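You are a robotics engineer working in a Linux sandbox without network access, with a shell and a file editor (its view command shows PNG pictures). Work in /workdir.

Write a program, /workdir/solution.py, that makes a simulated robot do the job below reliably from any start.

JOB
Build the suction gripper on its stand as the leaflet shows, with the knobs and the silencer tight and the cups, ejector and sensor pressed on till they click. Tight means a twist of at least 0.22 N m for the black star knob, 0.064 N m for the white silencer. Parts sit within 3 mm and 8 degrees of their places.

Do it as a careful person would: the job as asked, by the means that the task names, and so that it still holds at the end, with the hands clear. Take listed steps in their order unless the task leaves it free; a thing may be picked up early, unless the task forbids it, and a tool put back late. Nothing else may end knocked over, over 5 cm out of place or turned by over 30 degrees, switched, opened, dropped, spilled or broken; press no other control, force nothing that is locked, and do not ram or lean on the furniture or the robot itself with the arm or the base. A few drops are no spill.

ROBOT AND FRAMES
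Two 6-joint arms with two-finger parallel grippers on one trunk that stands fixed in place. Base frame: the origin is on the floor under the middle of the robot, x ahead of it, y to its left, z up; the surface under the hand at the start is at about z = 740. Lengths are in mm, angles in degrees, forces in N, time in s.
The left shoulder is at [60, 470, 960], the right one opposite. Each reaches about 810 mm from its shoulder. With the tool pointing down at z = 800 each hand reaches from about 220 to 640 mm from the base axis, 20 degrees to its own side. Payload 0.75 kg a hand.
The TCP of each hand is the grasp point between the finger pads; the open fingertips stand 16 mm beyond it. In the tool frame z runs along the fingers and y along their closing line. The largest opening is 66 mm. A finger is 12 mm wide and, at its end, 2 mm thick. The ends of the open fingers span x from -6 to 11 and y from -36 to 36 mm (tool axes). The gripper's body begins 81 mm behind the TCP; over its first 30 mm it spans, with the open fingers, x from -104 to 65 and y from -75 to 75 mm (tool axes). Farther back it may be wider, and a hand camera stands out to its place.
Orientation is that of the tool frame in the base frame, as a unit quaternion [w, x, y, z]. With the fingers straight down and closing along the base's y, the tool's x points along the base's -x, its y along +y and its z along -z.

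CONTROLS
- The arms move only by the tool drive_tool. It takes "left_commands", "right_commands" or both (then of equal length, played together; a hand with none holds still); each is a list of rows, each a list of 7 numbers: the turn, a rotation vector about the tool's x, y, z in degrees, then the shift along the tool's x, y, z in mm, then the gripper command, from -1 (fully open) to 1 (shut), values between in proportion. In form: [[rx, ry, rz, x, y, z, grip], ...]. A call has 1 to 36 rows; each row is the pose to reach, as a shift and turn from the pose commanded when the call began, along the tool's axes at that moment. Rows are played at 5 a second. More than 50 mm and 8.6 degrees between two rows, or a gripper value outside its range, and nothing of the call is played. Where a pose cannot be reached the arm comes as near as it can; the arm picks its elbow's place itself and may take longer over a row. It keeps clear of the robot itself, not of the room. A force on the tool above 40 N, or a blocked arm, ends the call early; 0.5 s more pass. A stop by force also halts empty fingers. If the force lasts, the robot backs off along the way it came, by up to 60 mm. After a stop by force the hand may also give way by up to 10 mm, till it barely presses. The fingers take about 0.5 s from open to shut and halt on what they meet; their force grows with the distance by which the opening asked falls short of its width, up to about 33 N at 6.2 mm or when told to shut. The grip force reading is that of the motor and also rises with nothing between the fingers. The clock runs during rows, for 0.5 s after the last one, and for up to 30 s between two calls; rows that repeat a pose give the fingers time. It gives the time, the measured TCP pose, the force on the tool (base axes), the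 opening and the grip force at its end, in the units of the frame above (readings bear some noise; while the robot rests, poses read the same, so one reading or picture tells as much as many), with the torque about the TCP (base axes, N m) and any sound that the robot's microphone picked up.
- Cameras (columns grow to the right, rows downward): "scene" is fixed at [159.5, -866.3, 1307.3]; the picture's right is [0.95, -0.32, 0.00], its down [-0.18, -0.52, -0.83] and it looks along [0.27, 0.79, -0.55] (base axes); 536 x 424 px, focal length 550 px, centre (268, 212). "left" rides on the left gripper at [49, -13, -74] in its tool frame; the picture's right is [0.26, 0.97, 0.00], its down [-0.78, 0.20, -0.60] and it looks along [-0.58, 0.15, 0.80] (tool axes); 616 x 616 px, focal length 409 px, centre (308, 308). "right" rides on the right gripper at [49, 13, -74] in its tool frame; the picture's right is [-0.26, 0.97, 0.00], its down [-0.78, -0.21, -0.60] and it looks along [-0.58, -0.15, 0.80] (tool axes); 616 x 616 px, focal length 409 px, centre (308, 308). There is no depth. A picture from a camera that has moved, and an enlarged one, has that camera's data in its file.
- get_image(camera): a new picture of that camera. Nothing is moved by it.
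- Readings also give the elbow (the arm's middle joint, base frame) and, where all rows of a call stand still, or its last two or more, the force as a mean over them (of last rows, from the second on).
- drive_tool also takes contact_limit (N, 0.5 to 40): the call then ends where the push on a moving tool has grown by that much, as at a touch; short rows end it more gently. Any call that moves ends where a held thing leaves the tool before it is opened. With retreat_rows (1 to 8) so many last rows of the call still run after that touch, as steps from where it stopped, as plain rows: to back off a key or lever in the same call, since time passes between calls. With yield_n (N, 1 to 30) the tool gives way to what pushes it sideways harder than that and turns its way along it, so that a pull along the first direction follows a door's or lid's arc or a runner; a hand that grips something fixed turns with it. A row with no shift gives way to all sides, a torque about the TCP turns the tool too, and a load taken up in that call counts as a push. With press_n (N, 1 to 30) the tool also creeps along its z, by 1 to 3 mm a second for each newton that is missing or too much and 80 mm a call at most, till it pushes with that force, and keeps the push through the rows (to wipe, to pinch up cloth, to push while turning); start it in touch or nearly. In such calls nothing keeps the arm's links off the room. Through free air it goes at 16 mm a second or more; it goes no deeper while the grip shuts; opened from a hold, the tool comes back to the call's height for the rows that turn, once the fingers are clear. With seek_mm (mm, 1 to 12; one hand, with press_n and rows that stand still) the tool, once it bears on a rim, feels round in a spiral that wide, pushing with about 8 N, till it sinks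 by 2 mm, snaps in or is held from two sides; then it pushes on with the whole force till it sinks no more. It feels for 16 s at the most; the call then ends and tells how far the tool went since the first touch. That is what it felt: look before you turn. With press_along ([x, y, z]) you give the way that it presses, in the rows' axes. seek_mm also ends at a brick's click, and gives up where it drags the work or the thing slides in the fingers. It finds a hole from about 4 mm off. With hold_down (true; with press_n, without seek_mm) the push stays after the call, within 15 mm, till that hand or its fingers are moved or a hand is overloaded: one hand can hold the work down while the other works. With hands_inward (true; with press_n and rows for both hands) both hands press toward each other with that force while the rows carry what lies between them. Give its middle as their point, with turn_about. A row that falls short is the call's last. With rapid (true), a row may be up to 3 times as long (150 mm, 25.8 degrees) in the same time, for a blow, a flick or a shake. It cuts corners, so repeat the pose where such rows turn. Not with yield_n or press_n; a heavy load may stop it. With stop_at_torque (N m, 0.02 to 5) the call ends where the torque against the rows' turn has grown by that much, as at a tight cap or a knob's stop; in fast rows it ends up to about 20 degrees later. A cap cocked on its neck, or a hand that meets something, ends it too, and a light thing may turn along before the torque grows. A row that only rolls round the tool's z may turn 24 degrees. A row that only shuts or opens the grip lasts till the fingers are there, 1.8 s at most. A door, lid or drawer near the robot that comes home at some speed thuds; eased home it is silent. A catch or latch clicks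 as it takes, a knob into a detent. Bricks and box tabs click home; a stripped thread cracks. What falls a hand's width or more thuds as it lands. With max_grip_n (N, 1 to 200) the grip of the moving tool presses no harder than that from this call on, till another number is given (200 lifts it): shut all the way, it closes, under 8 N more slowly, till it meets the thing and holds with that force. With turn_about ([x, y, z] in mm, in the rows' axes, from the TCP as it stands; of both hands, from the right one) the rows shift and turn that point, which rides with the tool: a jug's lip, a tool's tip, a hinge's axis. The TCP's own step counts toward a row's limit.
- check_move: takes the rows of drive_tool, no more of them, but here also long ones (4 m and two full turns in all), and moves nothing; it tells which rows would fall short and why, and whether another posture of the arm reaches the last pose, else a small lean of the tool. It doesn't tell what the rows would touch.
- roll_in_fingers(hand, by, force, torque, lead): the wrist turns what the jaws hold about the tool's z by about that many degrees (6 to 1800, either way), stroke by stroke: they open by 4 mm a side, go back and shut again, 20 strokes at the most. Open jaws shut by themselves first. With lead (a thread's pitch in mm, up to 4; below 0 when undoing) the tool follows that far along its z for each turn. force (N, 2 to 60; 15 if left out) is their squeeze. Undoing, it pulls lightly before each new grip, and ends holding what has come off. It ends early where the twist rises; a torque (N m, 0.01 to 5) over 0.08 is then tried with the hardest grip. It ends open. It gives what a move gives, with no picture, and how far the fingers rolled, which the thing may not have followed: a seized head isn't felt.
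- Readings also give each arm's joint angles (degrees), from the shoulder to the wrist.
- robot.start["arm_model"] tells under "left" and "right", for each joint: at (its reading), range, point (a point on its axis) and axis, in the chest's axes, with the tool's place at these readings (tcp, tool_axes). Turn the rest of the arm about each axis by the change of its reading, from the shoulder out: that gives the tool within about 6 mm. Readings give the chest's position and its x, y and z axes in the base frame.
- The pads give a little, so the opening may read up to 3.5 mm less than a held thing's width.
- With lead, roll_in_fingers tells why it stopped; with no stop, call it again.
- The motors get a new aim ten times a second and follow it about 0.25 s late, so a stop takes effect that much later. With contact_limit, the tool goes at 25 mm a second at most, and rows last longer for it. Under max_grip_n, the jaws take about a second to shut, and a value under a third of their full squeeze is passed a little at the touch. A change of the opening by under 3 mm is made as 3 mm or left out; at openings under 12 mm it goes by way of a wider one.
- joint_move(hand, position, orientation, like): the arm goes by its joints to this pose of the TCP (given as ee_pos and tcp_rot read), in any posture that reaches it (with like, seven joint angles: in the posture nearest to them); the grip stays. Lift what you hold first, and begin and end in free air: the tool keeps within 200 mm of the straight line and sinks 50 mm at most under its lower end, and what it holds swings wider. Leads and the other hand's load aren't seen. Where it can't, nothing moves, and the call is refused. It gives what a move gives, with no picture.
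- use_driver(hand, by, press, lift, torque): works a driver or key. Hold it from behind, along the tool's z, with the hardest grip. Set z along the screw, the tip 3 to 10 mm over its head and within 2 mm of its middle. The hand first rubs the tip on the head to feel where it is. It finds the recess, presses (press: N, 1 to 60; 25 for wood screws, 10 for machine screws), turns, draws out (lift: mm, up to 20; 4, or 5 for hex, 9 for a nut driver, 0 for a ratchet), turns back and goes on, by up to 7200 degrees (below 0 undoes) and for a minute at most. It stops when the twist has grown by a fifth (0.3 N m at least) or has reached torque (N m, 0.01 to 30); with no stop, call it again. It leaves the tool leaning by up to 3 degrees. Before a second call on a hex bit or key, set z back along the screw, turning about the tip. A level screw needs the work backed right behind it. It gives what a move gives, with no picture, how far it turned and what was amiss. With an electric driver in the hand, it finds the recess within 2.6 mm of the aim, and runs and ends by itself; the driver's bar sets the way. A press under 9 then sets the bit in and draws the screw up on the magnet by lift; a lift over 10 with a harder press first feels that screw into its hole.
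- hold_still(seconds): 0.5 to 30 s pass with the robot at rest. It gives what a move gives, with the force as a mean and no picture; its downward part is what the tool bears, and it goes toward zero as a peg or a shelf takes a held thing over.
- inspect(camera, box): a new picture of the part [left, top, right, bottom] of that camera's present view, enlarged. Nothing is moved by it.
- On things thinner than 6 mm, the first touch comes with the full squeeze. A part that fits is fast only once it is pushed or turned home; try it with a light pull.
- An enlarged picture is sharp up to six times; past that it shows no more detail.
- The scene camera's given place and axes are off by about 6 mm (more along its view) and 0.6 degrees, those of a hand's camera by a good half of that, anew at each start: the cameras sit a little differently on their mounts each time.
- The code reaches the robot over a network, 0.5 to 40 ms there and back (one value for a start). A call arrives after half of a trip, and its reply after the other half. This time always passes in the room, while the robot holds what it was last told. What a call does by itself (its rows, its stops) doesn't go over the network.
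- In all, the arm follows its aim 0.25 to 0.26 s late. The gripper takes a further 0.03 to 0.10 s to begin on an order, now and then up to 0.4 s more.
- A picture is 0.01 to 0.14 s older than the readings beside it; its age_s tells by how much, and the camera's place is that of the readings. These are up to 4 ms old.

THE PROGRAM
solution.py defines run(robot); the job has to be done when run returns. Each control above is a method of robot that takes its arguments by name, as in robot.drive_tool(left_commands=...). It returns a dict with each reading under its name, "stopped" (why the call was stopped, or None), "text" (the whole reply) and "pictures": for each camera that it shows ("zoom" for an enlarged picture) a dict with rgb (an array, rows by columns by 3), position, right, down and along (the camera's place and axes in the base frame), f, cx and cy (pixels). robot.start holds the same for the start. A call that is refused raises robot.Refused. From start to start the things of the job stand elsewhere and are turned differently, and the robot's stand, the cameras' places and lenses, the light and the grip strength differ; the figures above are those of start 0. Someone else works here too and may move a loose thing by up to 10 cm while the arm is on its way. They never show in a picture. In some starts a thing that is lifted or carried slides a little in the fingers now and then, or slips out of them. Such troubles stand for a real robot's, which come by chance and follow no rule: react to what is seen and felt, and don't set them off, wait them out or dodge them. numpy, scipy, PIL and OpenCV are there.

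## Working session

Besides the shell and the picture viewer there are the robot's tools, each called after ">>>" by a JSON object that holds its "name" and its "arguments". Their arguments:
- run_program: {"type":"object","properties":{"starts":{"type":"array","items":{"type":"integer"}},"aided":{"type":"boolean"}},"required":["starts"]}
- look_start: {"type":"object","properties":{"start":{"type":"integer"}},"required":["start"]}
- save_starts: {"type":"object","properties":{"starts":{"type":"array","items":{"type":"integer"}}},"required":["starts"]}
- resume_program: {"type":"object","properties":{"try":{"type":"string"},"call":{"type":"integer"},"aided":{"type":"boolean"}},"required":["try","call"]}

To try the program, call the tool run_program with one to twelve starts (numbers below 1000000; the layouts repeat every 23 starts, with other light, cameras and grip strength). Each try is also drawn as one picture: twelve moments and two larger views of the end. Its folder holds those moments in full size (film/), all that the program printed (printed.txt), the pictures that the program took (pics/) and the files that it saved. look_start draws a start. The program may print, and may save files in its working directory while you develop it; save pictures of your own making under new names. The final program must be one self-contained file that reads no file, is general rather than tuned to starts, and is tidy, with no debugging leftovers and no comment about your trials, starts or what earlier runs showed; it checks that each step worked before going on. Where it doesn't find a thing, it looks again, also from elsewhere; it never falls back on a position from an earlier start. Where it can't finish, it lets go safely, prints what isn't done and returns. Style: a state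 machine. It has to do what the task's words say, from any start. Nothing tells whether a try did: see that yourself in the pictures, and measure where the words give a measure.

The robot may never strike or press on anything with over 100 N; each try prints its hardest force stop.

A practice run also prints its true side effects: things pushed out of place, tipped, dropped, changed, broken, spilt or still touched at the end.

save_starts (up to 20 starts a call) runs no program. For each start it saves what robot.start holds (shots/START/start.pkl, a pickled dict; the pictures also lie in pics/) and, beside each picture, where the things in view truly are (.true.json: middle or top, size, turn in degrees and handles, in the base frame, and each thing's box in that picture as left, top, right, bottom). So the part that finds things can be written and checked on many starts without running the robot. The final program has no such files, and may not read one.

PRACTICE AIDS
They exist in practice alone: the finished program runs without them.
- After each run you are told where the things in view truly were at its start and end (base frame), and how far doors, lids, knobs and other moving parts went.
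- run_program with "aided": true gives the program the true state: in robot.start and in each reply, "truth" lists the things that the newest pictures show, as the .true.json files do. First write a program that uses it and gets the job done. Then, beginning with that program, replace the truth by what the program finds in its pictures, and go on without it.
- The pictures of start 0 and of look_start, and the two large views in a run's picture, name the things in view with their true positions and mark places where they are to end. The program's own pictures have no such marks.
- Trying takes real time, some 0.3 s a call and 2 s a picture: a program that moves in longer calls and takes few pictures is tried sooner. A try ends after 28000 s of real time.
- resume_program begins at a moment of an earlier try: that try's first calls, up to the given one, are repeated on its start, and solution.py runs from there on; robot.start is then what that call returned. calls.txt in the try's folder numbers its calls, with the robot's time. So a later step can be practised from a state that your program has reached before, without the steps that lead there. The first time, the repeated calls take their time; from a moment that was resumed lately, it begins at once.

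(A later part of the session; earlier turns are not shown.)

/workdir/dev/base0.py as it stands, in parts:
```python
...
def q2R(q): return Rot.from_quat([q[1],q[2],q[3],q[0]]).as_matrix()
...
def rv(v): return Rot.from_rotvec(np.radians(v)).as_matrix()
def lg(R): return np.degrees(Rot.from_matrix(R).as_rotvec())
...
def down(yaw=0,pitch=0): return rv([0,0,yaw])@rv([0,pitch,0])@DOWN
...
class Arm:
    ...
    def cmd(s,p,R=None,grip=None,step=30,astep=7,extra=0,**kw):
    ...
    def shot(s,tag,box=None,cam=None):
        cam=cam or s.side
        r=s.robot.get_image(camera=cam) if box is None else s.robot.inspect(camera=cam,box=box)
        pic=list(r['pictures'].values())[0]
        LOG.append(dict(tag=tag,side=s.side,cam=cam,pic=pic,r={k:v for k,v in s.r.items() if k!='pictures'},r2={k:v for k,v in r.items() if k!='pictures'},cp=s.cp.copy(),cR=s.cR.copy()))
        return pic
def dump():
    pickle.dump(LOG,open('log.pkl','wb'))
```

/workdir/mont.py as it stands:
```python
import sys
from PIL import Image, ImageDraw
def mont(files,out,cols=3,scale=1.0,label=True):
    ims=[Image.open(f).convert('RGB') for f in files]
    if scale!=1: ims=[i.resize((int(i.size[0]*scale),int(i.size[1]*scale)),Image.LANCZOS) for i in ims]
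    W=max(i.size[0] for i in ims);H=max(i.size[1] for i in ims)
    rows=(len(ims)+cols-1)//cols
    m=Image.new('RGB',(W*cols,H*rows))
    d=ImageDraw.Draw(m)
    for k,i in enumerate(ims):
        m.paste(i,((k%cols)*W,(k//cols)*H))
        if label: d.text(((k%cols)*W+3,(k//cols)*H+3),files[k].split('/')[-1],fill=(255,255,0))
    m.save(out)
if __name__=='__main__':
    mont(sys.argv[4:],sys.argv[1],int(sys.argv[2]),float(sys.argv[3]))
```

>>> {"name": "run_program", "arguments": {"starts": [0], "aided": true}}

```text
start 0: the program ran to its end; ended at 75 s after 59 calls; force stops 0; side effects: none; picture: runs/004_start0/film.png
truly, at the start (base frame, mm): green spring middle [282.0, 51.0, 751.0], turned 8.0 degrees; red cross arm middle [293.0, 291.0, 769.0], turned 178.0 degrees; red cross arm middle [439.0, -327.0, 769.0], turned 88.0 degrees; green spring middle [383.0, 207.0, 751.0], turned 109.0 degrees; green spring middle [352.0, -380.0, 751.0], turned -180.0 degrees; brass collar middle [672.0, 312.0, 746.0], turned -124.0 degrees; brass collar middle [404.0, 397.0, 746.0], turned -12.0 degrees; brass collar middle [458.0, -387.0, 746.0], turned -145.0 degrees; green spring middle [515.0, -47.0, 751.0], turned -8.0 degrees; brass collar middle [618.0, -192.0, 746.0], turned 17.0 degrees; blue suction cup middle [454.0, 236.0, 754.0], turned -178.0 degrees; blue suction cup middle [556.0, 267.0, 754.0], turned 123.0 degrees; black star knob middle [454.0, 178.0, 753.0], turned 115.0 degrees; blue suction cup middle [335.0, -439.0, 754.0], turned 33.0 degrees; blue suction cup middle [280.0, -285.0, 754.0], turned 65.0 degrees; grey vacuum ejector middle [536.0, 193.0, 751.0], turned -45.0 degrees
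truly, at the end (base frame, mm): green spring middle [282.0, 51.0, 751.0], turned 8.0 degrees; red cross arm middle [293.0, 291.0, 769.0], turned 178.0 degrees; red cross arm middle [439.0, -327.0, 769.0], turned 88.0 degrees; green spring middle [383.0, 207.0, 751.0], turned 109.0 degrees; green spring middle [352.0, -380.0, 751.0], turned -180.0 degrees; brass collar middle [672.0, 312.0, 746.0], turned -124.0 degrees; brass collar middle [458.0, -387.0, 746.0], turned -145.0 degrees; green spring middle [515.0, -47.0, 751.0], turned -8.0 degrees; brass collar middle [618.0, -192.0, 746.0], turned 17.0 degrees; blue suction cup middle [454.0, 236.0, 754.0], turned -178.0 degrees; blue suction cup middle [556.0, 267.0, 754.0], turned 123.0 degrees; black star knob middle [454.0, 178.0, 753.0], turned 115.0 degrees; blue suction cup middle [335.0, -439.0, 754.0], turned 33.0 degrees; blue suction cup middle [280.0, -285.0, 754.0], turned 65.0 degrees; grey vacuum ejector middle [536.0, 193.0, 751.0], turned -45.0 degrees; black star knob middle [544.0, 25.0, 753.0], turned 152.0 degrees
```

```bash
cd /workdir/runs/004_start0/pics; python3 ../../../mont.py ../../../m.png 5 0.6 $(ls *left.png | tail -14); cd ..; python3 -c "
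import pickle
L=pickle.load(open('log.pkl','rb'))
names=set()
for e in L:
    for t in e['r2'].get('truth',[]): names.add((t['name'],tuple(t['centre']),tuple(t['size']),t['yaw'],t['tilt']))
for n in sorted(names):
    if not any(k in n[0] for k in ['cup','spring','collar','arm']): print(n)
print(L[3]['r2'].keys(), L[3]['r2']['truth'][:2])
"
```

```text
('black star knob', (454.0, 178.0, 753.0), (34.0, 34.0, 26.0), 115.0, 0)
('grey vacuum ejector', (536.0, 193.0, 751.0), (56.0, 22.0, 35.0), -45.0, 90)
dict_keys(['stopped', 'text', 'taken', 'truth']) [{'name': 'green spring', 'centre': [282.0, 51.0, 751.0], 'size': [13.0, 13.0, 22.0], 'yaw': 8.0, 'tilt': 0, 'foot_top_z': [740.0, 762.0]}, {'name': 'red cross arm', 'centre': [293.0, 291.0, 769.0], 'size': [26.0, 170.0, 58.0], 'yaw': 178.0, 'tilt': 0, 'foot_top_z': [740.0, 798.0]}]
```

View /workdir/m.png

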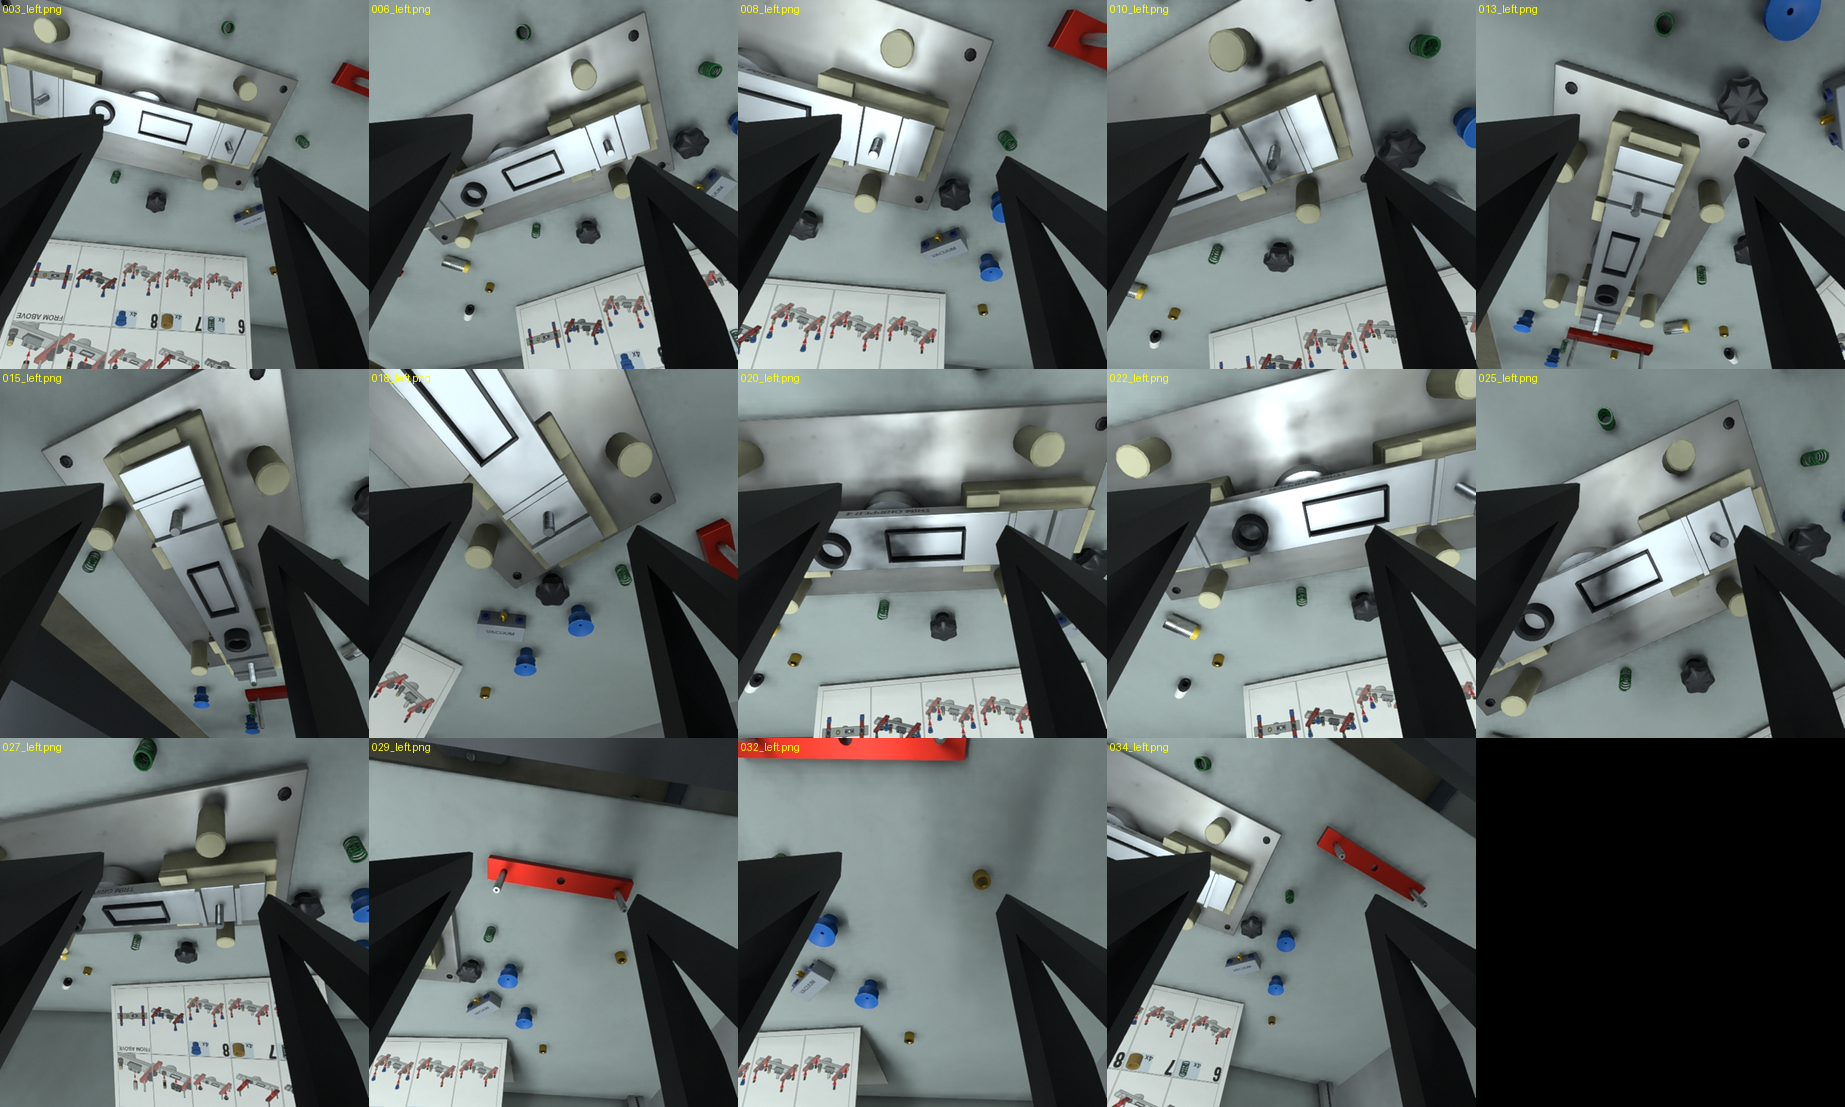

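```bash
cd /workdir && cat > dev/ana0.py <<'E'
import sys; sys.path.insert(0,'/workdir/dev')
from base0 import *
import json,glob
from scipy.optimize import least_squares
np.set_printoptions(precision=2,suppress=True,linewidth=160)
def camR(p): 
    M=np.array([p['right'],p['down'],p['along']]).T
    u,_,vt=np.linalg.svd(M);return u@vt
def proj(p,R,t,X):
    Y=(X-t)@R; return np.c_[p['cx']+p['f']*Y[:,0]/Y[:,2],p['cy']+p['f']*Y[:,1]/Y[:,2]]
a=np.linspace(0,2*np.pi,24,endpoint=False)
def shape(t):
    prof={'green spring':[(6.5,0),(6.5,22)],'brass collar':[(8,0),(8,12)],'blue suction cup':[(8,0),(12,14),(15,29)],'black star knob':[(8,0),(16,14),(16,24)]}.get(t['name'])
    if prof is None: return None
    return np.vstack([np.c_[t['centre'][0]+r*np.cos(a),t['centre'][1]+r*np.sin(a),740+z+0*a] for r,z in prof])
def truecam(p,things):
    R0,t0=camR(p),np.array(p['position'])
    it=[(shape(t),np.array(t['box'],float)) for t in things if shape(t) is not None and min(t['box'])>2 and max(t['box'])<613]
    if len(it)<4: return None
    def res(x):
        R=rv(x[:3])@R0;t=t0+x[3:];o=[]
        for X,b in it:
            u=proj(p,R,t,X);o+=list(np.r_[u.min(0),u.max(0)]-b-[0,0,1,1])
        return np.r_[o,x[3:]/20]
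    s=least_squares(res,np.zeros(6),loss='soft_l1');s=least_squares(res,s.x,loss='cauchy')
    return rv(s.x[:3])@R0,t0+s.x[3:],s.x,np.median(abs(s.fun)),len(it)
if __name__=='__main__':
    L=pickle.load(open('runs/004_start0/log.pkl','rb'))
    for i,e in enumerate(L):
        o=truecam(e['pic'],e['r2']['truth'])
        if o is None: continue
        sd=e['side'];tp=np.array(e['r'][sd+'_ee_pos'])
        dt=o[1]+rv(o[2][:3])@(tp-e['pic']['position'])-tp
        print(i,sd,e['cp'],'rot',o[2][:3],'cam',o[2][3:],'tcp',dt,round(o[3],2),o[4],e['r'][sd+'_joint angles'])
    for s in range(20):
        d=pickle.load(open(f'shots/{s}/start.pkl','rb'))
        for sd in ('left','right'):
            p=d['pictures'][sd];o=truecam(p,json.load(open(f'shots/{s}/pics/000_{sd}.true.json'))['things'])
            if o is None: continue
            tp=np.array(d[sd+'_ee_pos']);dt=o[1]+rv(o[2][:3])@(tp-p['position'])-tp
            print(s,sd,'rot',o[2][:3],'cam',o[2][3:],'tcp',dt,round(o[3],2),o[4])
E
python3 dev/ana0.py
```

```text
Traceback (most recent call last):
  File "/workdir/dev/ana0.py", line 30, in <module>
    o=truecam(e['pic'],e['r2']['truth'])
  File "/workdir/dev/ana0.py", line 18, in truecam
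    it=[(shape(t),np.array(t['box'],float)) for t in things if shape(t) is not None and min(t['box'])>2 and max(t['box'])<613]
                                                                                            ~^^^^^^^
KeyError: 'box'
```

```bash
cd /workdir && sed -i 's/for i,e in enumerate(L):/for i,e in enumerate([]):/' dev/ana0.py && python3 dev/ana0.py; ls runs/004_start0/pics | head
```

```text
000_left.json
000_left.png
000_right.json
000_right.png
000_scene.json
000_scene.png
003_left.json
003_left.png
006_left.json
006_left.pngTraceback (most recent call last):
  File "/workdir/dev/ana0.py", line 38, in <module>
    p=d['pictures'][sd];o=truecam(p,json.load(open(f'shots/{s}/pics/000_{sd}.true.json'))['things'])
                          ~~~~~~~^^^^^^^^^^^^^^^^^^^^^^^^^^^^^^^^^^^^^^^^^^^^^^^^^^^^^^^^^^^^^^^^^^^
  File "/workdir/dev/ana0.py", line 18, in truecam
    it=[(shape(t),np.array(t['box'],float)) for t in things if shape(t) is not None and min(t['box'])>2 and max(t['box'])<613]
                                                                                            ~^^^^^^^
KeyError: 'box'
```

```bash
cd /workdir && sed -i "s/if shape(t) is not None and min/if 'box' in t and shape(t) is not None and min/" dev/ana0.py && python3 dev/ana0.py; cat shots/0/pics/000_left.true.json | cut -c1-1500
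```

```text
0 left rot [-0.08  2.44  1.63] cam [ 2.94  3.01 -0.93] tcp [-0.66  4.19 -2.88] 0.62 6
0 right rot [ 1.03 -2.02  1.97] cam [-6.06 -3.39 -2.21] tcp [-3.02 -0.38 -0.72] 0.44 5
1 left rot [ 1.65 -0.81 -2.35] cam [ 4.06  1.59 -2.15] tcp [ 5.65  1.74 -1.08] 0.36 6
1 right rot [-3.76 -1.78 -4.35] cam [ -1.15  15.62 -12.11] tcp [-0.27  7.15 -9.4 ] 0.25 4
2 left rot [ 0.86  2.9  -3.13] cam [ 6.5   7.06 -0.87] tcp [ 3.36  5.7  -2.99] 0.38 4
2 right rot [-2.96 -3.42  1.49] cam [ 0.73  3.96 -5.61] tcp [ 5.42  1.58 -1.78] 0.4 7
3 left rot [ 2.04 -3.81  0.18] cam [ -9.87 -10.7   -6.86] tcp [-5.05 -7.94 -3.04] 0.42 5
3 right rot [-1.58 -0.34 -2.87] cam [-1.68 -0.16  3.01] tcp [-2.08 -4.57  3.75] 0.25 4
4 left rot [-0.7   3.37  1.3 ] cam [ 7.55  3.16 -0.43] tcp [ 2.79  3.26 -3.26] 0.52 6
5 left rot [-0.57 -1.72 -0.1 ] cam [-8.81 -6.71 -3.34] tcp [-6.56 -7.53 -1.99] 0.43 7
6 left rot [ 2.76 -1.01  1.26] cam [  2.42 -14.89  -1.99] tcp [  3.38 -10.26  -0.4 ] 0.5 6
6 right rot [-0.28 -0.98 -4.69] cam [-3.85  0.67 -2.4 ] tcp [-3.87 -3.62 -1.51] 0.35 4
7 left rot [-0.09 -2.82 -3.44] cam [-5.51 11.05 -4.46] tcp [-1.13  7.91 -1.99] 0.55 4
8 left rot [-2.76  5.69  1.21] cam [1.5  4.65 6.35] tcp [-6.4   1.86  1.44] 0.56 8
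8 right rot [-2.57  0.31  2.78] cam [ -4.6   16.37 -12.48] tcp [ -4.26  15.37 -12.06] 0.4 4
9 left rot [-2.77  0.2   1.33] cam [-2.72  8.09 -2.47] tcp [-3.27  5.56 -3.23] 0.22 5
9 right rot [0.34 1.3  2.05] cam [ 4.68 -6.16 -4.74] tcp [ 3.43 -4.02 -5.89] 0.47 4
10 left rot [ 2.16 -0.81  2.53] cam [ 2.26 -5.22 -2.46] tcp [ 2.62 -0.32 -1.21] 0.31 6
11 left rot [ 1.46 -0.36  3.41] cam [ -0.44 -15.73  -1.2 ] tcp [ -0.96 -10.99  -0.48] 0.32 5
12 left rot [ 1.01 -3.42 -2.55] cam [  1.94  -5.59 -16.62] tcp [  6.94  -6.54 -13.36] 0.28 4
12 right rot [-0.22  0.31  4.21] cam [-4.75 -5.24  3.07] tcp [-4.3  -2.03  2.86] 0.52 6
13 left rot [-0.33 -0.26  2.63] cam [ -2.11 -11.31  -5.44] tcp [-2.43 -9.53 -5.3 ] 0.48 6
13 right rot [-0.51 -0.22 -2.24] cam [-1.68  0.21  0.69] tcp [-1.98 -2.34  1.01] 0.44 6
15 left rot [ 1.18 -1.07 -3.46] cam [-3.31  1.62 -1.76] tcp [-1.15  0.18 -0.58] 0.39 7
15 right rot [-0.92 -0.82  0.99] cam [ 4.29  6.73 -8.57] tcp [ 5.57  6.38 -7.66] 0.54 5
16 left rot [-2.79  4.5  -0.4 ] cam [ 1.78 10.25  6.69] tcp [-4.16  6.21  2.59] 0.51 5
17 left rot [-0.76  1.3   4.08] cam [4.73 3.7  5.83] tcp [1.91 6.09 4.54] 0.53 5
17 right rot [2.26 0.01 1.84] cam [-12.91  -0.43   5.44] tcp [-12.55   4.04   4.97] 0.42 5
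18 left rot [-0.3  -1.92 -1.28] cam [-4.46 -0.7   3.35] tcp [-1.7  -2.18  4.94] 0.64 6
19 left rot [-0.83  1.99  2.5 ] cam [ 5.24 -3.65 -1.39] tcp [ 1.99 -2.76 -3.18] 0.57 8
{"time_s": 0.0, "things": [{"name": "green spring", "centre": [282.0, 51.0, 751.0], "size": [13.0, 13.0, 22.0], "yaw": 8.0, "tilt": 0, "foot_top_z": [740.0, 762.0], "box": [202, 0, 224, 7]}, {"name": "red cross arm", "centre": [293.0, 291.0, 769.0], "size": [26.0, 170.0, 58.0], "yaw": 178.0, "tilt": 0, "foot_top_z": [740.0, 798.0], "box": [415, 60, 616, 173]}, {"name": "red cross arm", "centre": [439.0, -327.0, 769.0], "size": [26.0, 170.0, 58.0], "yaw": 88.0, "tilt": 0, "foot_top_z": [740.0, 798.0]}, {"name": "green spring", "centre": [383.0, 207.0, 751.0], "size": [13.0, 13.0, 22.0], "yaw": 109.0, "tilt": 0, "foot_top_z": [740.0, 762.0], "box": [370, 193, 390, 217]}, {"name": "green spring", "centre": [352.0, -380.0, 751.0], "size": [13.0, 13.0, 22.0], "yaw": -180.0, "tilt": 0, "foot_top_z": [740.0, 762.0]}, {"name": "brass collar", "centre": [672.0, 312.0, 746.0], "size": [16.0, 16.0, 12.0], "yaw": -124.0, "tilt": 0, "foot_top_z": [740.0, 752.0], "box": [365, 432, 379, 448]}, {"name": "brass collar", "centre": [404.0, 397.0, 746.0], "size": [16.0, 16.0, 12.0], "yaw": -12.0, "tilt": 0, "foot_top_z": [740.0, 752.0], "box": [544, 265, 568, 286]}, {"name": "brass collar", "centre": [458.0, -387.0, 746.0], "size": [16.0, 16.0, 12.0], "yaw": -145.0, "tilt": 0, "foot_top_z": [740.0, 752.0]}, {"name": "green spring", "centre": [515.0, -47.0, 751.0], "size": [13.0, 13.0, 22.0], "yaw": -8.0, "tilt": 0, "foot_top_z": [740.0, 762.0]}, {"name": "brass collar", "centre": [618.0, -192.0,
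```

```bash
cd /workdir && cat > dev/ana1.py <<'E'
from ana0 import *
d=pickle.load(open('shots/0/start.pkl','rb'))
C={}
for sd in ('left','right'):
    p=d['pictures'][sd];o=truecam(p,json.load(open(f'shots/0/pics/000_{sd}.true.json'))['things']);C[sd]=(p,o[0],o[1])
def ray(sd,u,v):
    p,R,t=C[sd];return t,R@np.array([(u-p['cx'])/p['f'],(v-p['cy'])/p['f'],1])
def tri(*rs):
    A=np.zeros((3,3));b=np.zeros(3)
    for t,r in rs:
        r=r/np.linalg.norm(r);M=np.eye(3)-np.outer(r,r);A+=M;b+=M@t
    return np.linalg.solve(A,b)
def at(r,z): return r[0]+r[1]*(z-r[0][2])/r[1][2]
print(tri(ray('left',63,140),ray('right',472,137)),tri(ray('left',160,165),ray('right',559,118)))
for z in (746,750):
  print('plate',[at(ray(*a),z) for a in [('right',229,75),('right',285,264),('left',353,91),('left',293,294)]])
  print('bolt',[at(ray(*a),z) for a in [('right',250,93),('right',295,252),('left',329,108),('left',280,280)]])
for z in (780,790):
  print('post',[at(ray(*a),z) for a in [('right',321,95),('right',350,249),('left',250,104),('left',218,276)]])
for z in (805,815):
  print('stud',[at(ray(*a),z) for a in [('right',339,191),('left',228,211)]])
for z in (790,800):
  print('ring',at(ray('right',419,170),z),'frame',[at(ray('right',*a),z) for a in [(472,137),(559,118),(561,155),(474,173)]])
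  print('beam',[at(ray(*a),z) for a in [('right',285,166),('right',298,222),('left',291,184),('left',276,244)]])
E
cd dev; ln -sfn ../shots shots; ln -sfn ../runs runs; python3 ana1.py
```

```text
[386.09 -24.09 787.66] [385.56  38.63 788.7 ]
plate [array([ 308.51, -199.61,  746.  ]), array([ 487.21, -200.5 ,  746.  ]), array([310.01, 157.68, 746.  ]), array([488.78, 160.24, 746.  ])]
bolt [array([ 324.4 , -187.32,  746.  ]), array([ 475.53, -186.81,  746.  ]), array([325.46, 144.28, 746.  ]), array([477.05, 144.53, 746.  ])]
plate [array([ 308.1 , -198.86,  750.  ]), array([ 484.86, -199.73,  750.  ]), array([309.77, 157.07, 750.  ]), array([486.39, 159.6 , 750.  ])]
bolt [array([ 323.81, -186.69,  750.  ]), array([ 473.31, -186.19,  750.  ]), array([325.02, 143.84, 750.  ]), array([474.8 , 144.08, 750.  ])]
post [array([ 332.23, -131.34,  780.  ]), array([ 464.95, -130.84,  780.  ]), array([333.73,  89.63, 780.  ]), array([467.59,  90.15, 780.  ])]
post [array([ 330.39, -131.29,  790.  ]), array([ 459.15, -130.8 ,  790.  ]), array([332.24,  90.21, 790.  ]), array([461.64,  90.71, 790.  ])]
stud [array([ 397.29, -131.01,  805.  ]), array([399.86,  89.96, 805.  ])]
stud [array([ 393.2 , -130.97,  815.  ]), array([395.83,  90.58, 815.  ])]
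ring [400.46 -65.79 790.  ] frame [array([383.91, -24.96, 790.  ]), array([384.32,  37.86, 790.  ]), array([413.17,  43.39, 790.  ]), array([412.69, -22.82, 790.  ])]
beam [array([ 373.75, -169.21,  790.  ]), array([ 422.9 , -170.43,  790.  ]), array([374.49, 128.31, 790.  ]), array([422.2 , 128.97, 790.  ])]
ring [396.47 -67.76 800.  ] frame [array([380.42, -28.18, 800.  ]), array([380.82,  32.7 , 800.  ]), array([408.78,  38.06, 800.  ]), array([408.31, -26.11, 800.  ])]
beam [array([ 370.57, -167.99,  800.  ]), array([ 418.21, -169.18,  800.  ]), array([371.55, 127.57, 800.  ]), array([417.61, 128.21, 800.  ])]
```

```bash
cd /workdir/runs/004_start0/pics; python3 ../../../mont.py ../../../m.png 2 1.4 013_left.png 027_left.png
```

```text
(no output)
```

View /workdir/m.png

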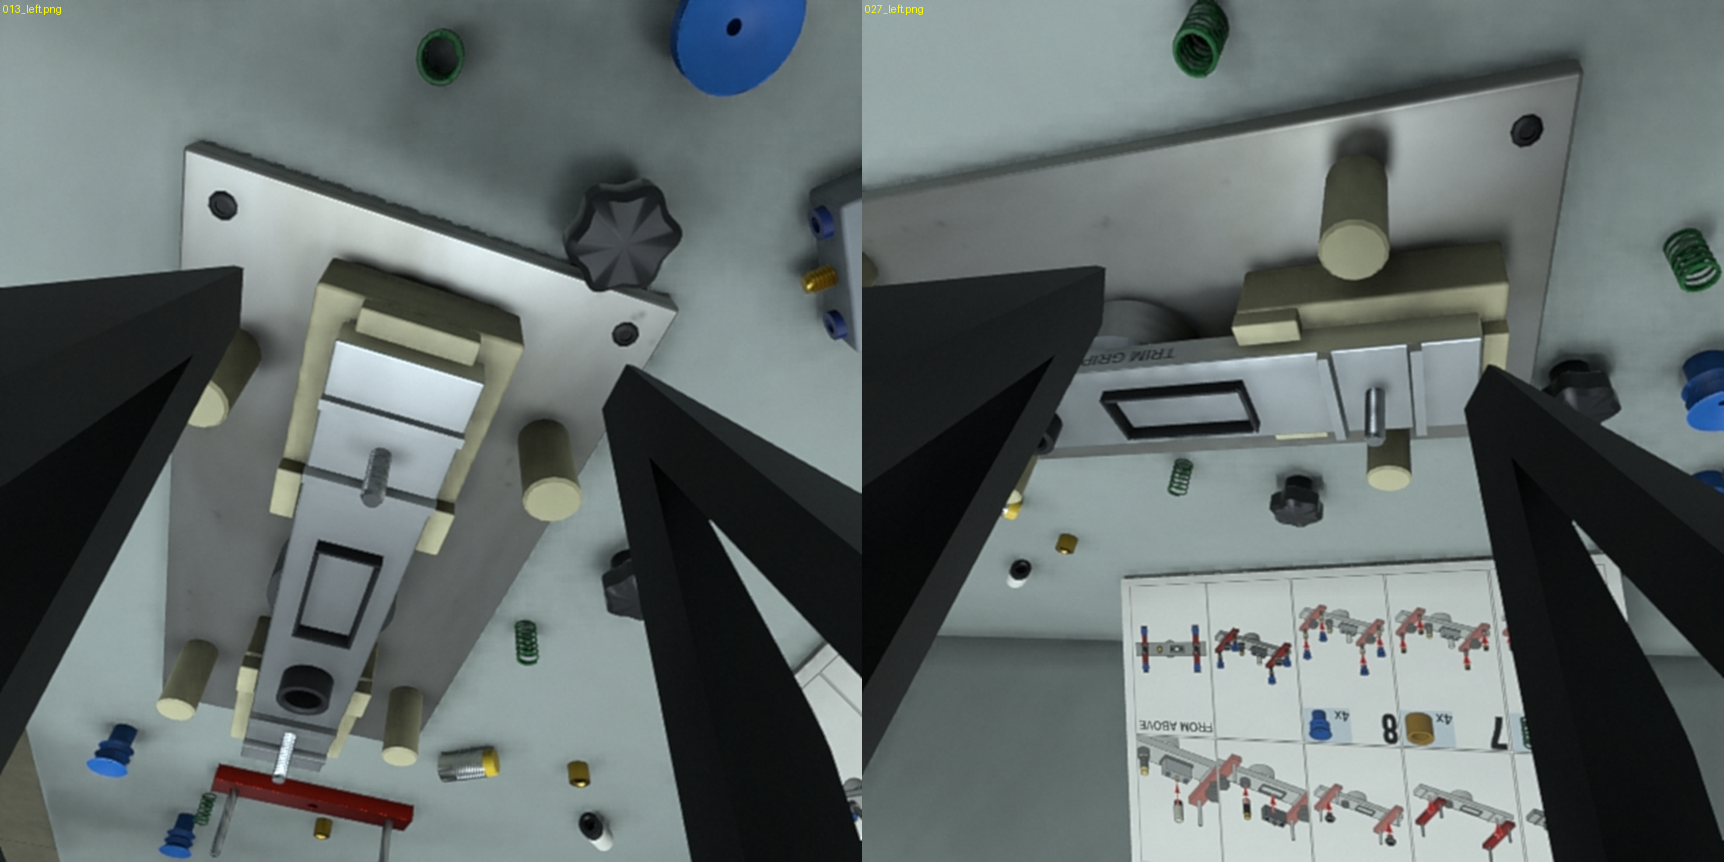

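```bash
cd /workdir && cat > dev/e3.py <<'E'
def look(pos,target,roll=0,side='right'):
    # tool pose whose camera at pos looks at target through the upper-middle of its picture
    z=np.array(target,float)-pos;z/=np.linalg.norm(z)
    x=np.array([0,0,-1.])-z*(-z[2]) if abs(z[2])<0.99 else np.array([-1.,0,0])
    x/=np.linalg.norm(x)
    R=np.array([x,np.cross(z,x),z]).T@rv([0,0,roll])@rv([0,18,0])
    return np.array(pos)-R@[49,13 if side=='right' else -13,-74],R
def run(robot):
    np.set_printoptions(precision=2,suppress=True)
    L=Arm(robot,'left');R=Arm(robot,'right')
    L.cmd([380,150,1050],down(0))
    R.cmd([330,-300,1050],down(60))
    p,Q=look(np.array([380,-200,1110.]),[380,150,1110])
    R.cmd(p,Q,extra=2);print(R.p-p,lg(R.R@Q.T),R.r['right_joint angles'])
    for yaw,g in [(0,-1),(-90,-1),(-90,0.5),(-135,0.5),(-180,0.5),(-45,0.5)]:
        L.cmd([380,150,1050],down(yaw),grip=g,extra=4)
        R.r=L.r
        R.shot('hand');R.shot('handz',box=[158,20,458,320])
    L.cmd([380,150,1050],down(0),grip=-1,extra=4)
    R.cmd([330,-300,1050],down(60))
    # finger silhouettes over bare table
    L.cmd([400,600,900],down(0));R.cmd([400,-600,900],down(0))
    for a in (L,R):
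        for g in (-1,-0.3,0.2,0.5,0.8,1):
            a.cmd(a.cp,grip=g,extra=4);a.shot('fing')
        a.cmd(a.cp,grip=-1,extra=4)
    def close(a,tag,P,yaws,half=50,h=70):
        for yaw,pit in yaws:
            Q=down(yaw,pit);p=np.array(P)-Q@[0,0,h+16]
            a.cmd([a.cp[0],a.cp[1],900]);a.cmd([p[0],p[1],900],Q);a.cmd(p,Q,extra=2)
            a.shot(tag);a.shot(tag+'z',box=[308-half*2,170-half*2,308+half*2,170+half*2])
    close(L,'cup',[454,236,755],[(0,0),(0,-30)])
    close(L,'knob',[454,178,755],[(-90,0),(-90,-30)])
    close(L,'ej',[536,193,751],[(-45,0),(-45,-25)])
    close(L,'spring',[383,207,751],[(-90,0),(-90,-30)])
    close(L,'collar',[404,397,746],[(0,0),(0,-30)])
    close(L,'arm',[293,291,750],[(-90,0),(0,0)],h=90)
    close(R,'sensor',[535,-220,749],[(0,0),(60,0)])
    close(R,'sil',[655,-280,749],[(0,0),(60,0)])
    dump()
E
cat dev/base0.py dev/e3.py > solution.py; cat > dev/ana2.py <<'E'
from ana0 import *
d=pickle.load(open('shots/0/start.pkl','rb'))
L=pickle.load(open('runs/004_start0/log.pkl','rb'))
for e in L[::3]:
    sd=e['side'];m=d['arm_model'][sd]
    q=np.array(e['r'][sd+'_joint angles'])-m['at']
    R=np.array(m['tool_axes']).T;p=np.array(m['tcp'])
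    for j in range(6,-1,-1):
        Q=rv(np.array(m['axis'][j])*q[j]);p=Q@(p-m['point'][j])+m['point'][j];R=Q@R
    pic=e['pic'];Rt=q2R(e['r'][sd+'_tcp_rot'])
    print(p+[0,0,960]-e['r'][sd+'_ee_pos'],lg(R@Rt.T),'cam',Rt.T@(pic['position']-e['r'][sd+'_ee_pos']),lg(Rt.T@camR(pic)))
for s in range(0,20,4):
    d=pickle.load(open(f'shots/{s}/start.pkl','rb'))
    for sd in ('left','right'):
        pic=d['pictures'][sd];Rt=q2R(d[sd+'_tcp_rot'])
        print(s,sd,Rt.T@(pic['position']-d[sd+'_ee_pos']),lg(Rt.T@camR(pic)),pic['f'])
E
cd dev; python3 ana2.py
```

```text
[0.17 0.06 0.26] [-0.1   0.05 -0.  ] cam [ 47.93 -13.   -74.3 ] [-30.98 -23.97  72.47]
[0.09 0.21 0.13] [-0.01  0.02 -0.  ] cam [ 48.38 -12.26 -74.11] [-31.1  -24.    72.51]
[ 0.44 -0.08  0.19] [ 0.03 -0.01 -0.01] cam [ 47.72 -13.14 -73.99] [-31.18 -23.91  72.53]
[-0.16  0.05 -0.2 ] [ 0.08 -0.01 -0.06] cam [ 48.52 -12.5  -74.4 ] [-31.14 -23.93  72.56]
[-0.3   0.05 -0.06] [ 0.01 -0.   -0.07] cam [ 48.32 -12.59 -74.25] [-31.1  -24.01  72.52]
[-0.47  0.37  0.23] [0.01 0.08 0.09] cam [ 48.27  13.35 -73.97] [-25.62 -33.24 100.84]
[0.27 0.18 0.58] [ 0.08 -0.02  0.  ] cam [ 47.89  12.78 -73.82] [-25.74 -33.32 100.84]
[ 0.11 -0.26 -0.22] [-0.13  0.07 -0.02] cam [ 48.1   13.43 -73.89] [-25.5  -33.36 100.84]
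[ 0.11 -0.01 -0.21] [-0.04 -0.01  0.09] cam [ 48.53  13.37 -73.6 ] [-25.61 -33.31 100.81]
[0.04 0.17 0.38] [ 0.03 -0.07 -0.07] cam [ 48.6   13.46 -73.52] [-25.61 -33.46 100.9 ]
0 left [ 47.99 -12.36 -73.87] [-31.12 -24.    72.51] 409.4
0 right [ 48.45  13.7  -73.85] [-25.6  -33.33 100.93] 409.4
4 left [ 48.79 -11.96 -74.05] [-31.07 -24.13  72.57] 409.4
4 right [ 48.91  12.55 -73.55] [-25.59 -33.5  100.92] 409.4
8 left [ 48.24 -12.26 -74.06] [-31.07 -24.12  72.42] 409.4
8 right [ 48.45  13.51 -73.61] [-25.68 -33.46 100.83] 409.4
12 left [ 48.79 -13.9  -74.25] [-31.3  -24.06  72.47] 409.4
12 right [ 48.09  12.11 -73.62] [-25.74 -33.32 100.87] 409.4
16 left [ 48.19 -13.65 -74.29] [-31.08 -23.95  72.44] 409.4
16 right [ 47.71  13.04 -73.54] [-25.67 -33.28 100.84] 409.4
```

>>> {"name": "run_program", "arguments": {"starts": [0], "aided": true}}

```text
start 0: the program ran to its end; ended at 141 s after 131 calls; force stops 0; side effects: none; picture: runs/005_start0/film.png
truly, at the start (base frame, mm): green spring middle [282.0, 51.0, 751.0], turned 8.0 degrees; red cross arm middle [293.0, 291.0, 769.0], turned 178.0 degrees; red cross arm middle [439.0, -327.0, 769.0], turned 88.0 degrees; green spring middle [383.0, 207.0, 751.0], turned 109.0 degrees; green spring middle [352.0, -380.0, 751.0], turned -180.0 degrees; brass collar middle [672.0, 312.0, 746.0], turned -124.0 degrees; brass collar middle [404.0, 397.0, 746.0], turned -12.0 degrees; brass collar middle [458.0, -387.0, 746.0], turned -145.0 degrees; green spring middle [515.0, -47.0, 751.0], turned -8.0 degrees; brass collar middle [618.0, -192.0, 746.0], turned 17.0 degrees; blue suction cup middle [454.0, 236.0, 754.0], turned -178.0 degrees; blue suction cup middle [556.0, 267.0,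 754.0], turned 123.0 degrees; black star knob middle [454.0, 178.0, 753.0], turned 115.0 degrees; blue suction cup middle [335.0, -439.0, 754.0], turned 33.0 degrees; blue suction cup middle [280.0, -285.0, 754.0], turned 65.0 degrees; grey vacuum ejector middle [536.0, 193.0, 751.0], turned -45.0 degrees
truly, at the end (base frame, mm): red cross arm middle [293.0, 291.0, 769.0], turned 178.0 degrees; red cross arm middle [439.0, -327.0, 769.0], turned 88.0 degrees; green spring middle [352.0, -380.0, 751.0], turned -180.0 degrees; brass collar middle [672.0, 312.0, 746.0], turned -124.0 degrees; brass collar middle [404.0, 397.0, 746.0], turned -12.0 degrees; brass collar middle [458.0, -387.0, 746.0], turned -145.0 degrees; green spring middle [515.0, -47.0, 751.0], turned -8.0 degrees; brass collar middle [618.0, -192.0, 746.0], turned 17.0 degrees; blue suction cup middle [454.0, 236.0, 754.0], turned -178.0 degrees; blue suction cup middle [556.0, 267.0, 754.0], turned 123.0 degrees; black star knob middle [454.0, 178.0, 753.0], turned 115.0 degrees; blue suction cup middle [335.0, -439.0, 754.0], turned 33.0 degrees; blue suction cup middle [280.0, -285.0, 754.0], turned 65.0 degrees; grey vacuum ejector middle [536.0, 193.0, 751.0], turned -45.0 degrees; black star knob middle [544.0, 25.0, 753.0], turned 152.0 degrees; white silencer middle [673.0, -275.0, 749.0], turned -42.0 degrees
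[ 0.1  -4.22 -0.73] [ 0.1   0.3  -0.69] [25.9, 3.0, 0.0, 98.9, 75.9, 61.4, -93.8]
```

```bash
cd /workdir/runs/005_start0; cat printed.txt; python3 - <<'E'
import pickle,numpy as np
from PIL import Image
L=pickle.load(open('log.pkl','rb'))
names=set()
for i,e in enumerate(L):
    Image.fromarray(e['pic']['rgb']).save(f'v{i:02d}_{e["tag"]}.png')
    for t in e['r2'].get('truth',[]): names.add((t['name'],tuple(t['centre']),tuple(t['size']),t['yaw'],t['tilt']))
for n in sorted(names):
    if not any(k in n[0] for k in ['cup','spring','collar','arm']): print(n)
E
python3 ../../mont.py ../../m.png 3 1 v*handz.png
```

```text
[ 0.1  -4.22 -0.73] [ 0.1   0.3  -0.69] [25.9, 3.0, 0.0, 98.9, 75.9, 61.4, -93.8]
('black star knob', (454.0, 178.0, 753.0), (34.0, 34.0, 26.0), 115.0, 0)
('grey vacuum ejector', (536.0, 193.0, 751.0), (56.0, 22.0, 35.0), -45.0, 90)
```

View /workdir/m.png

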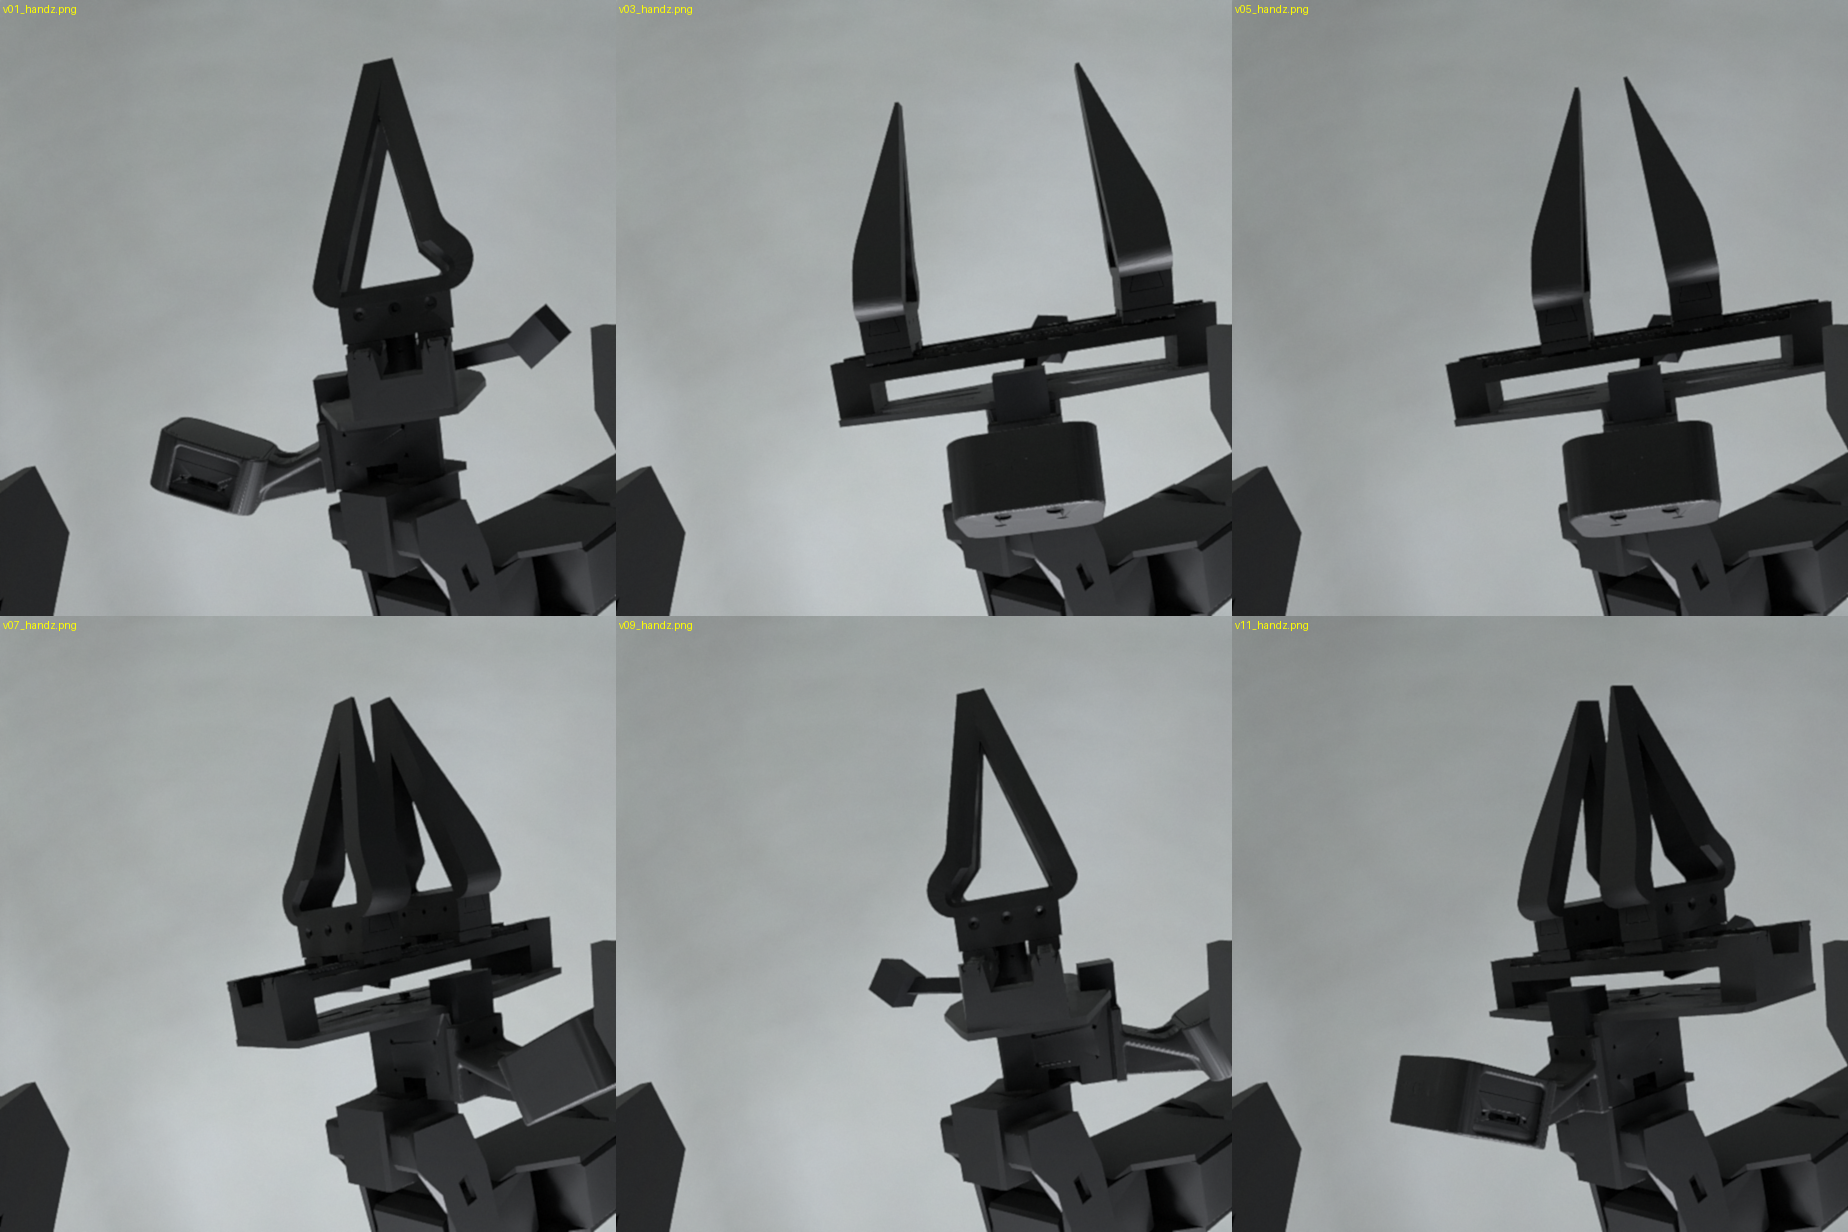

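```bash
cd /workdir/runs/005_start0; python3 ../../mont.py ../../m.png 4 0.75 $(ls v*z.png | grep -v hand)
```

```text
(no output)
```

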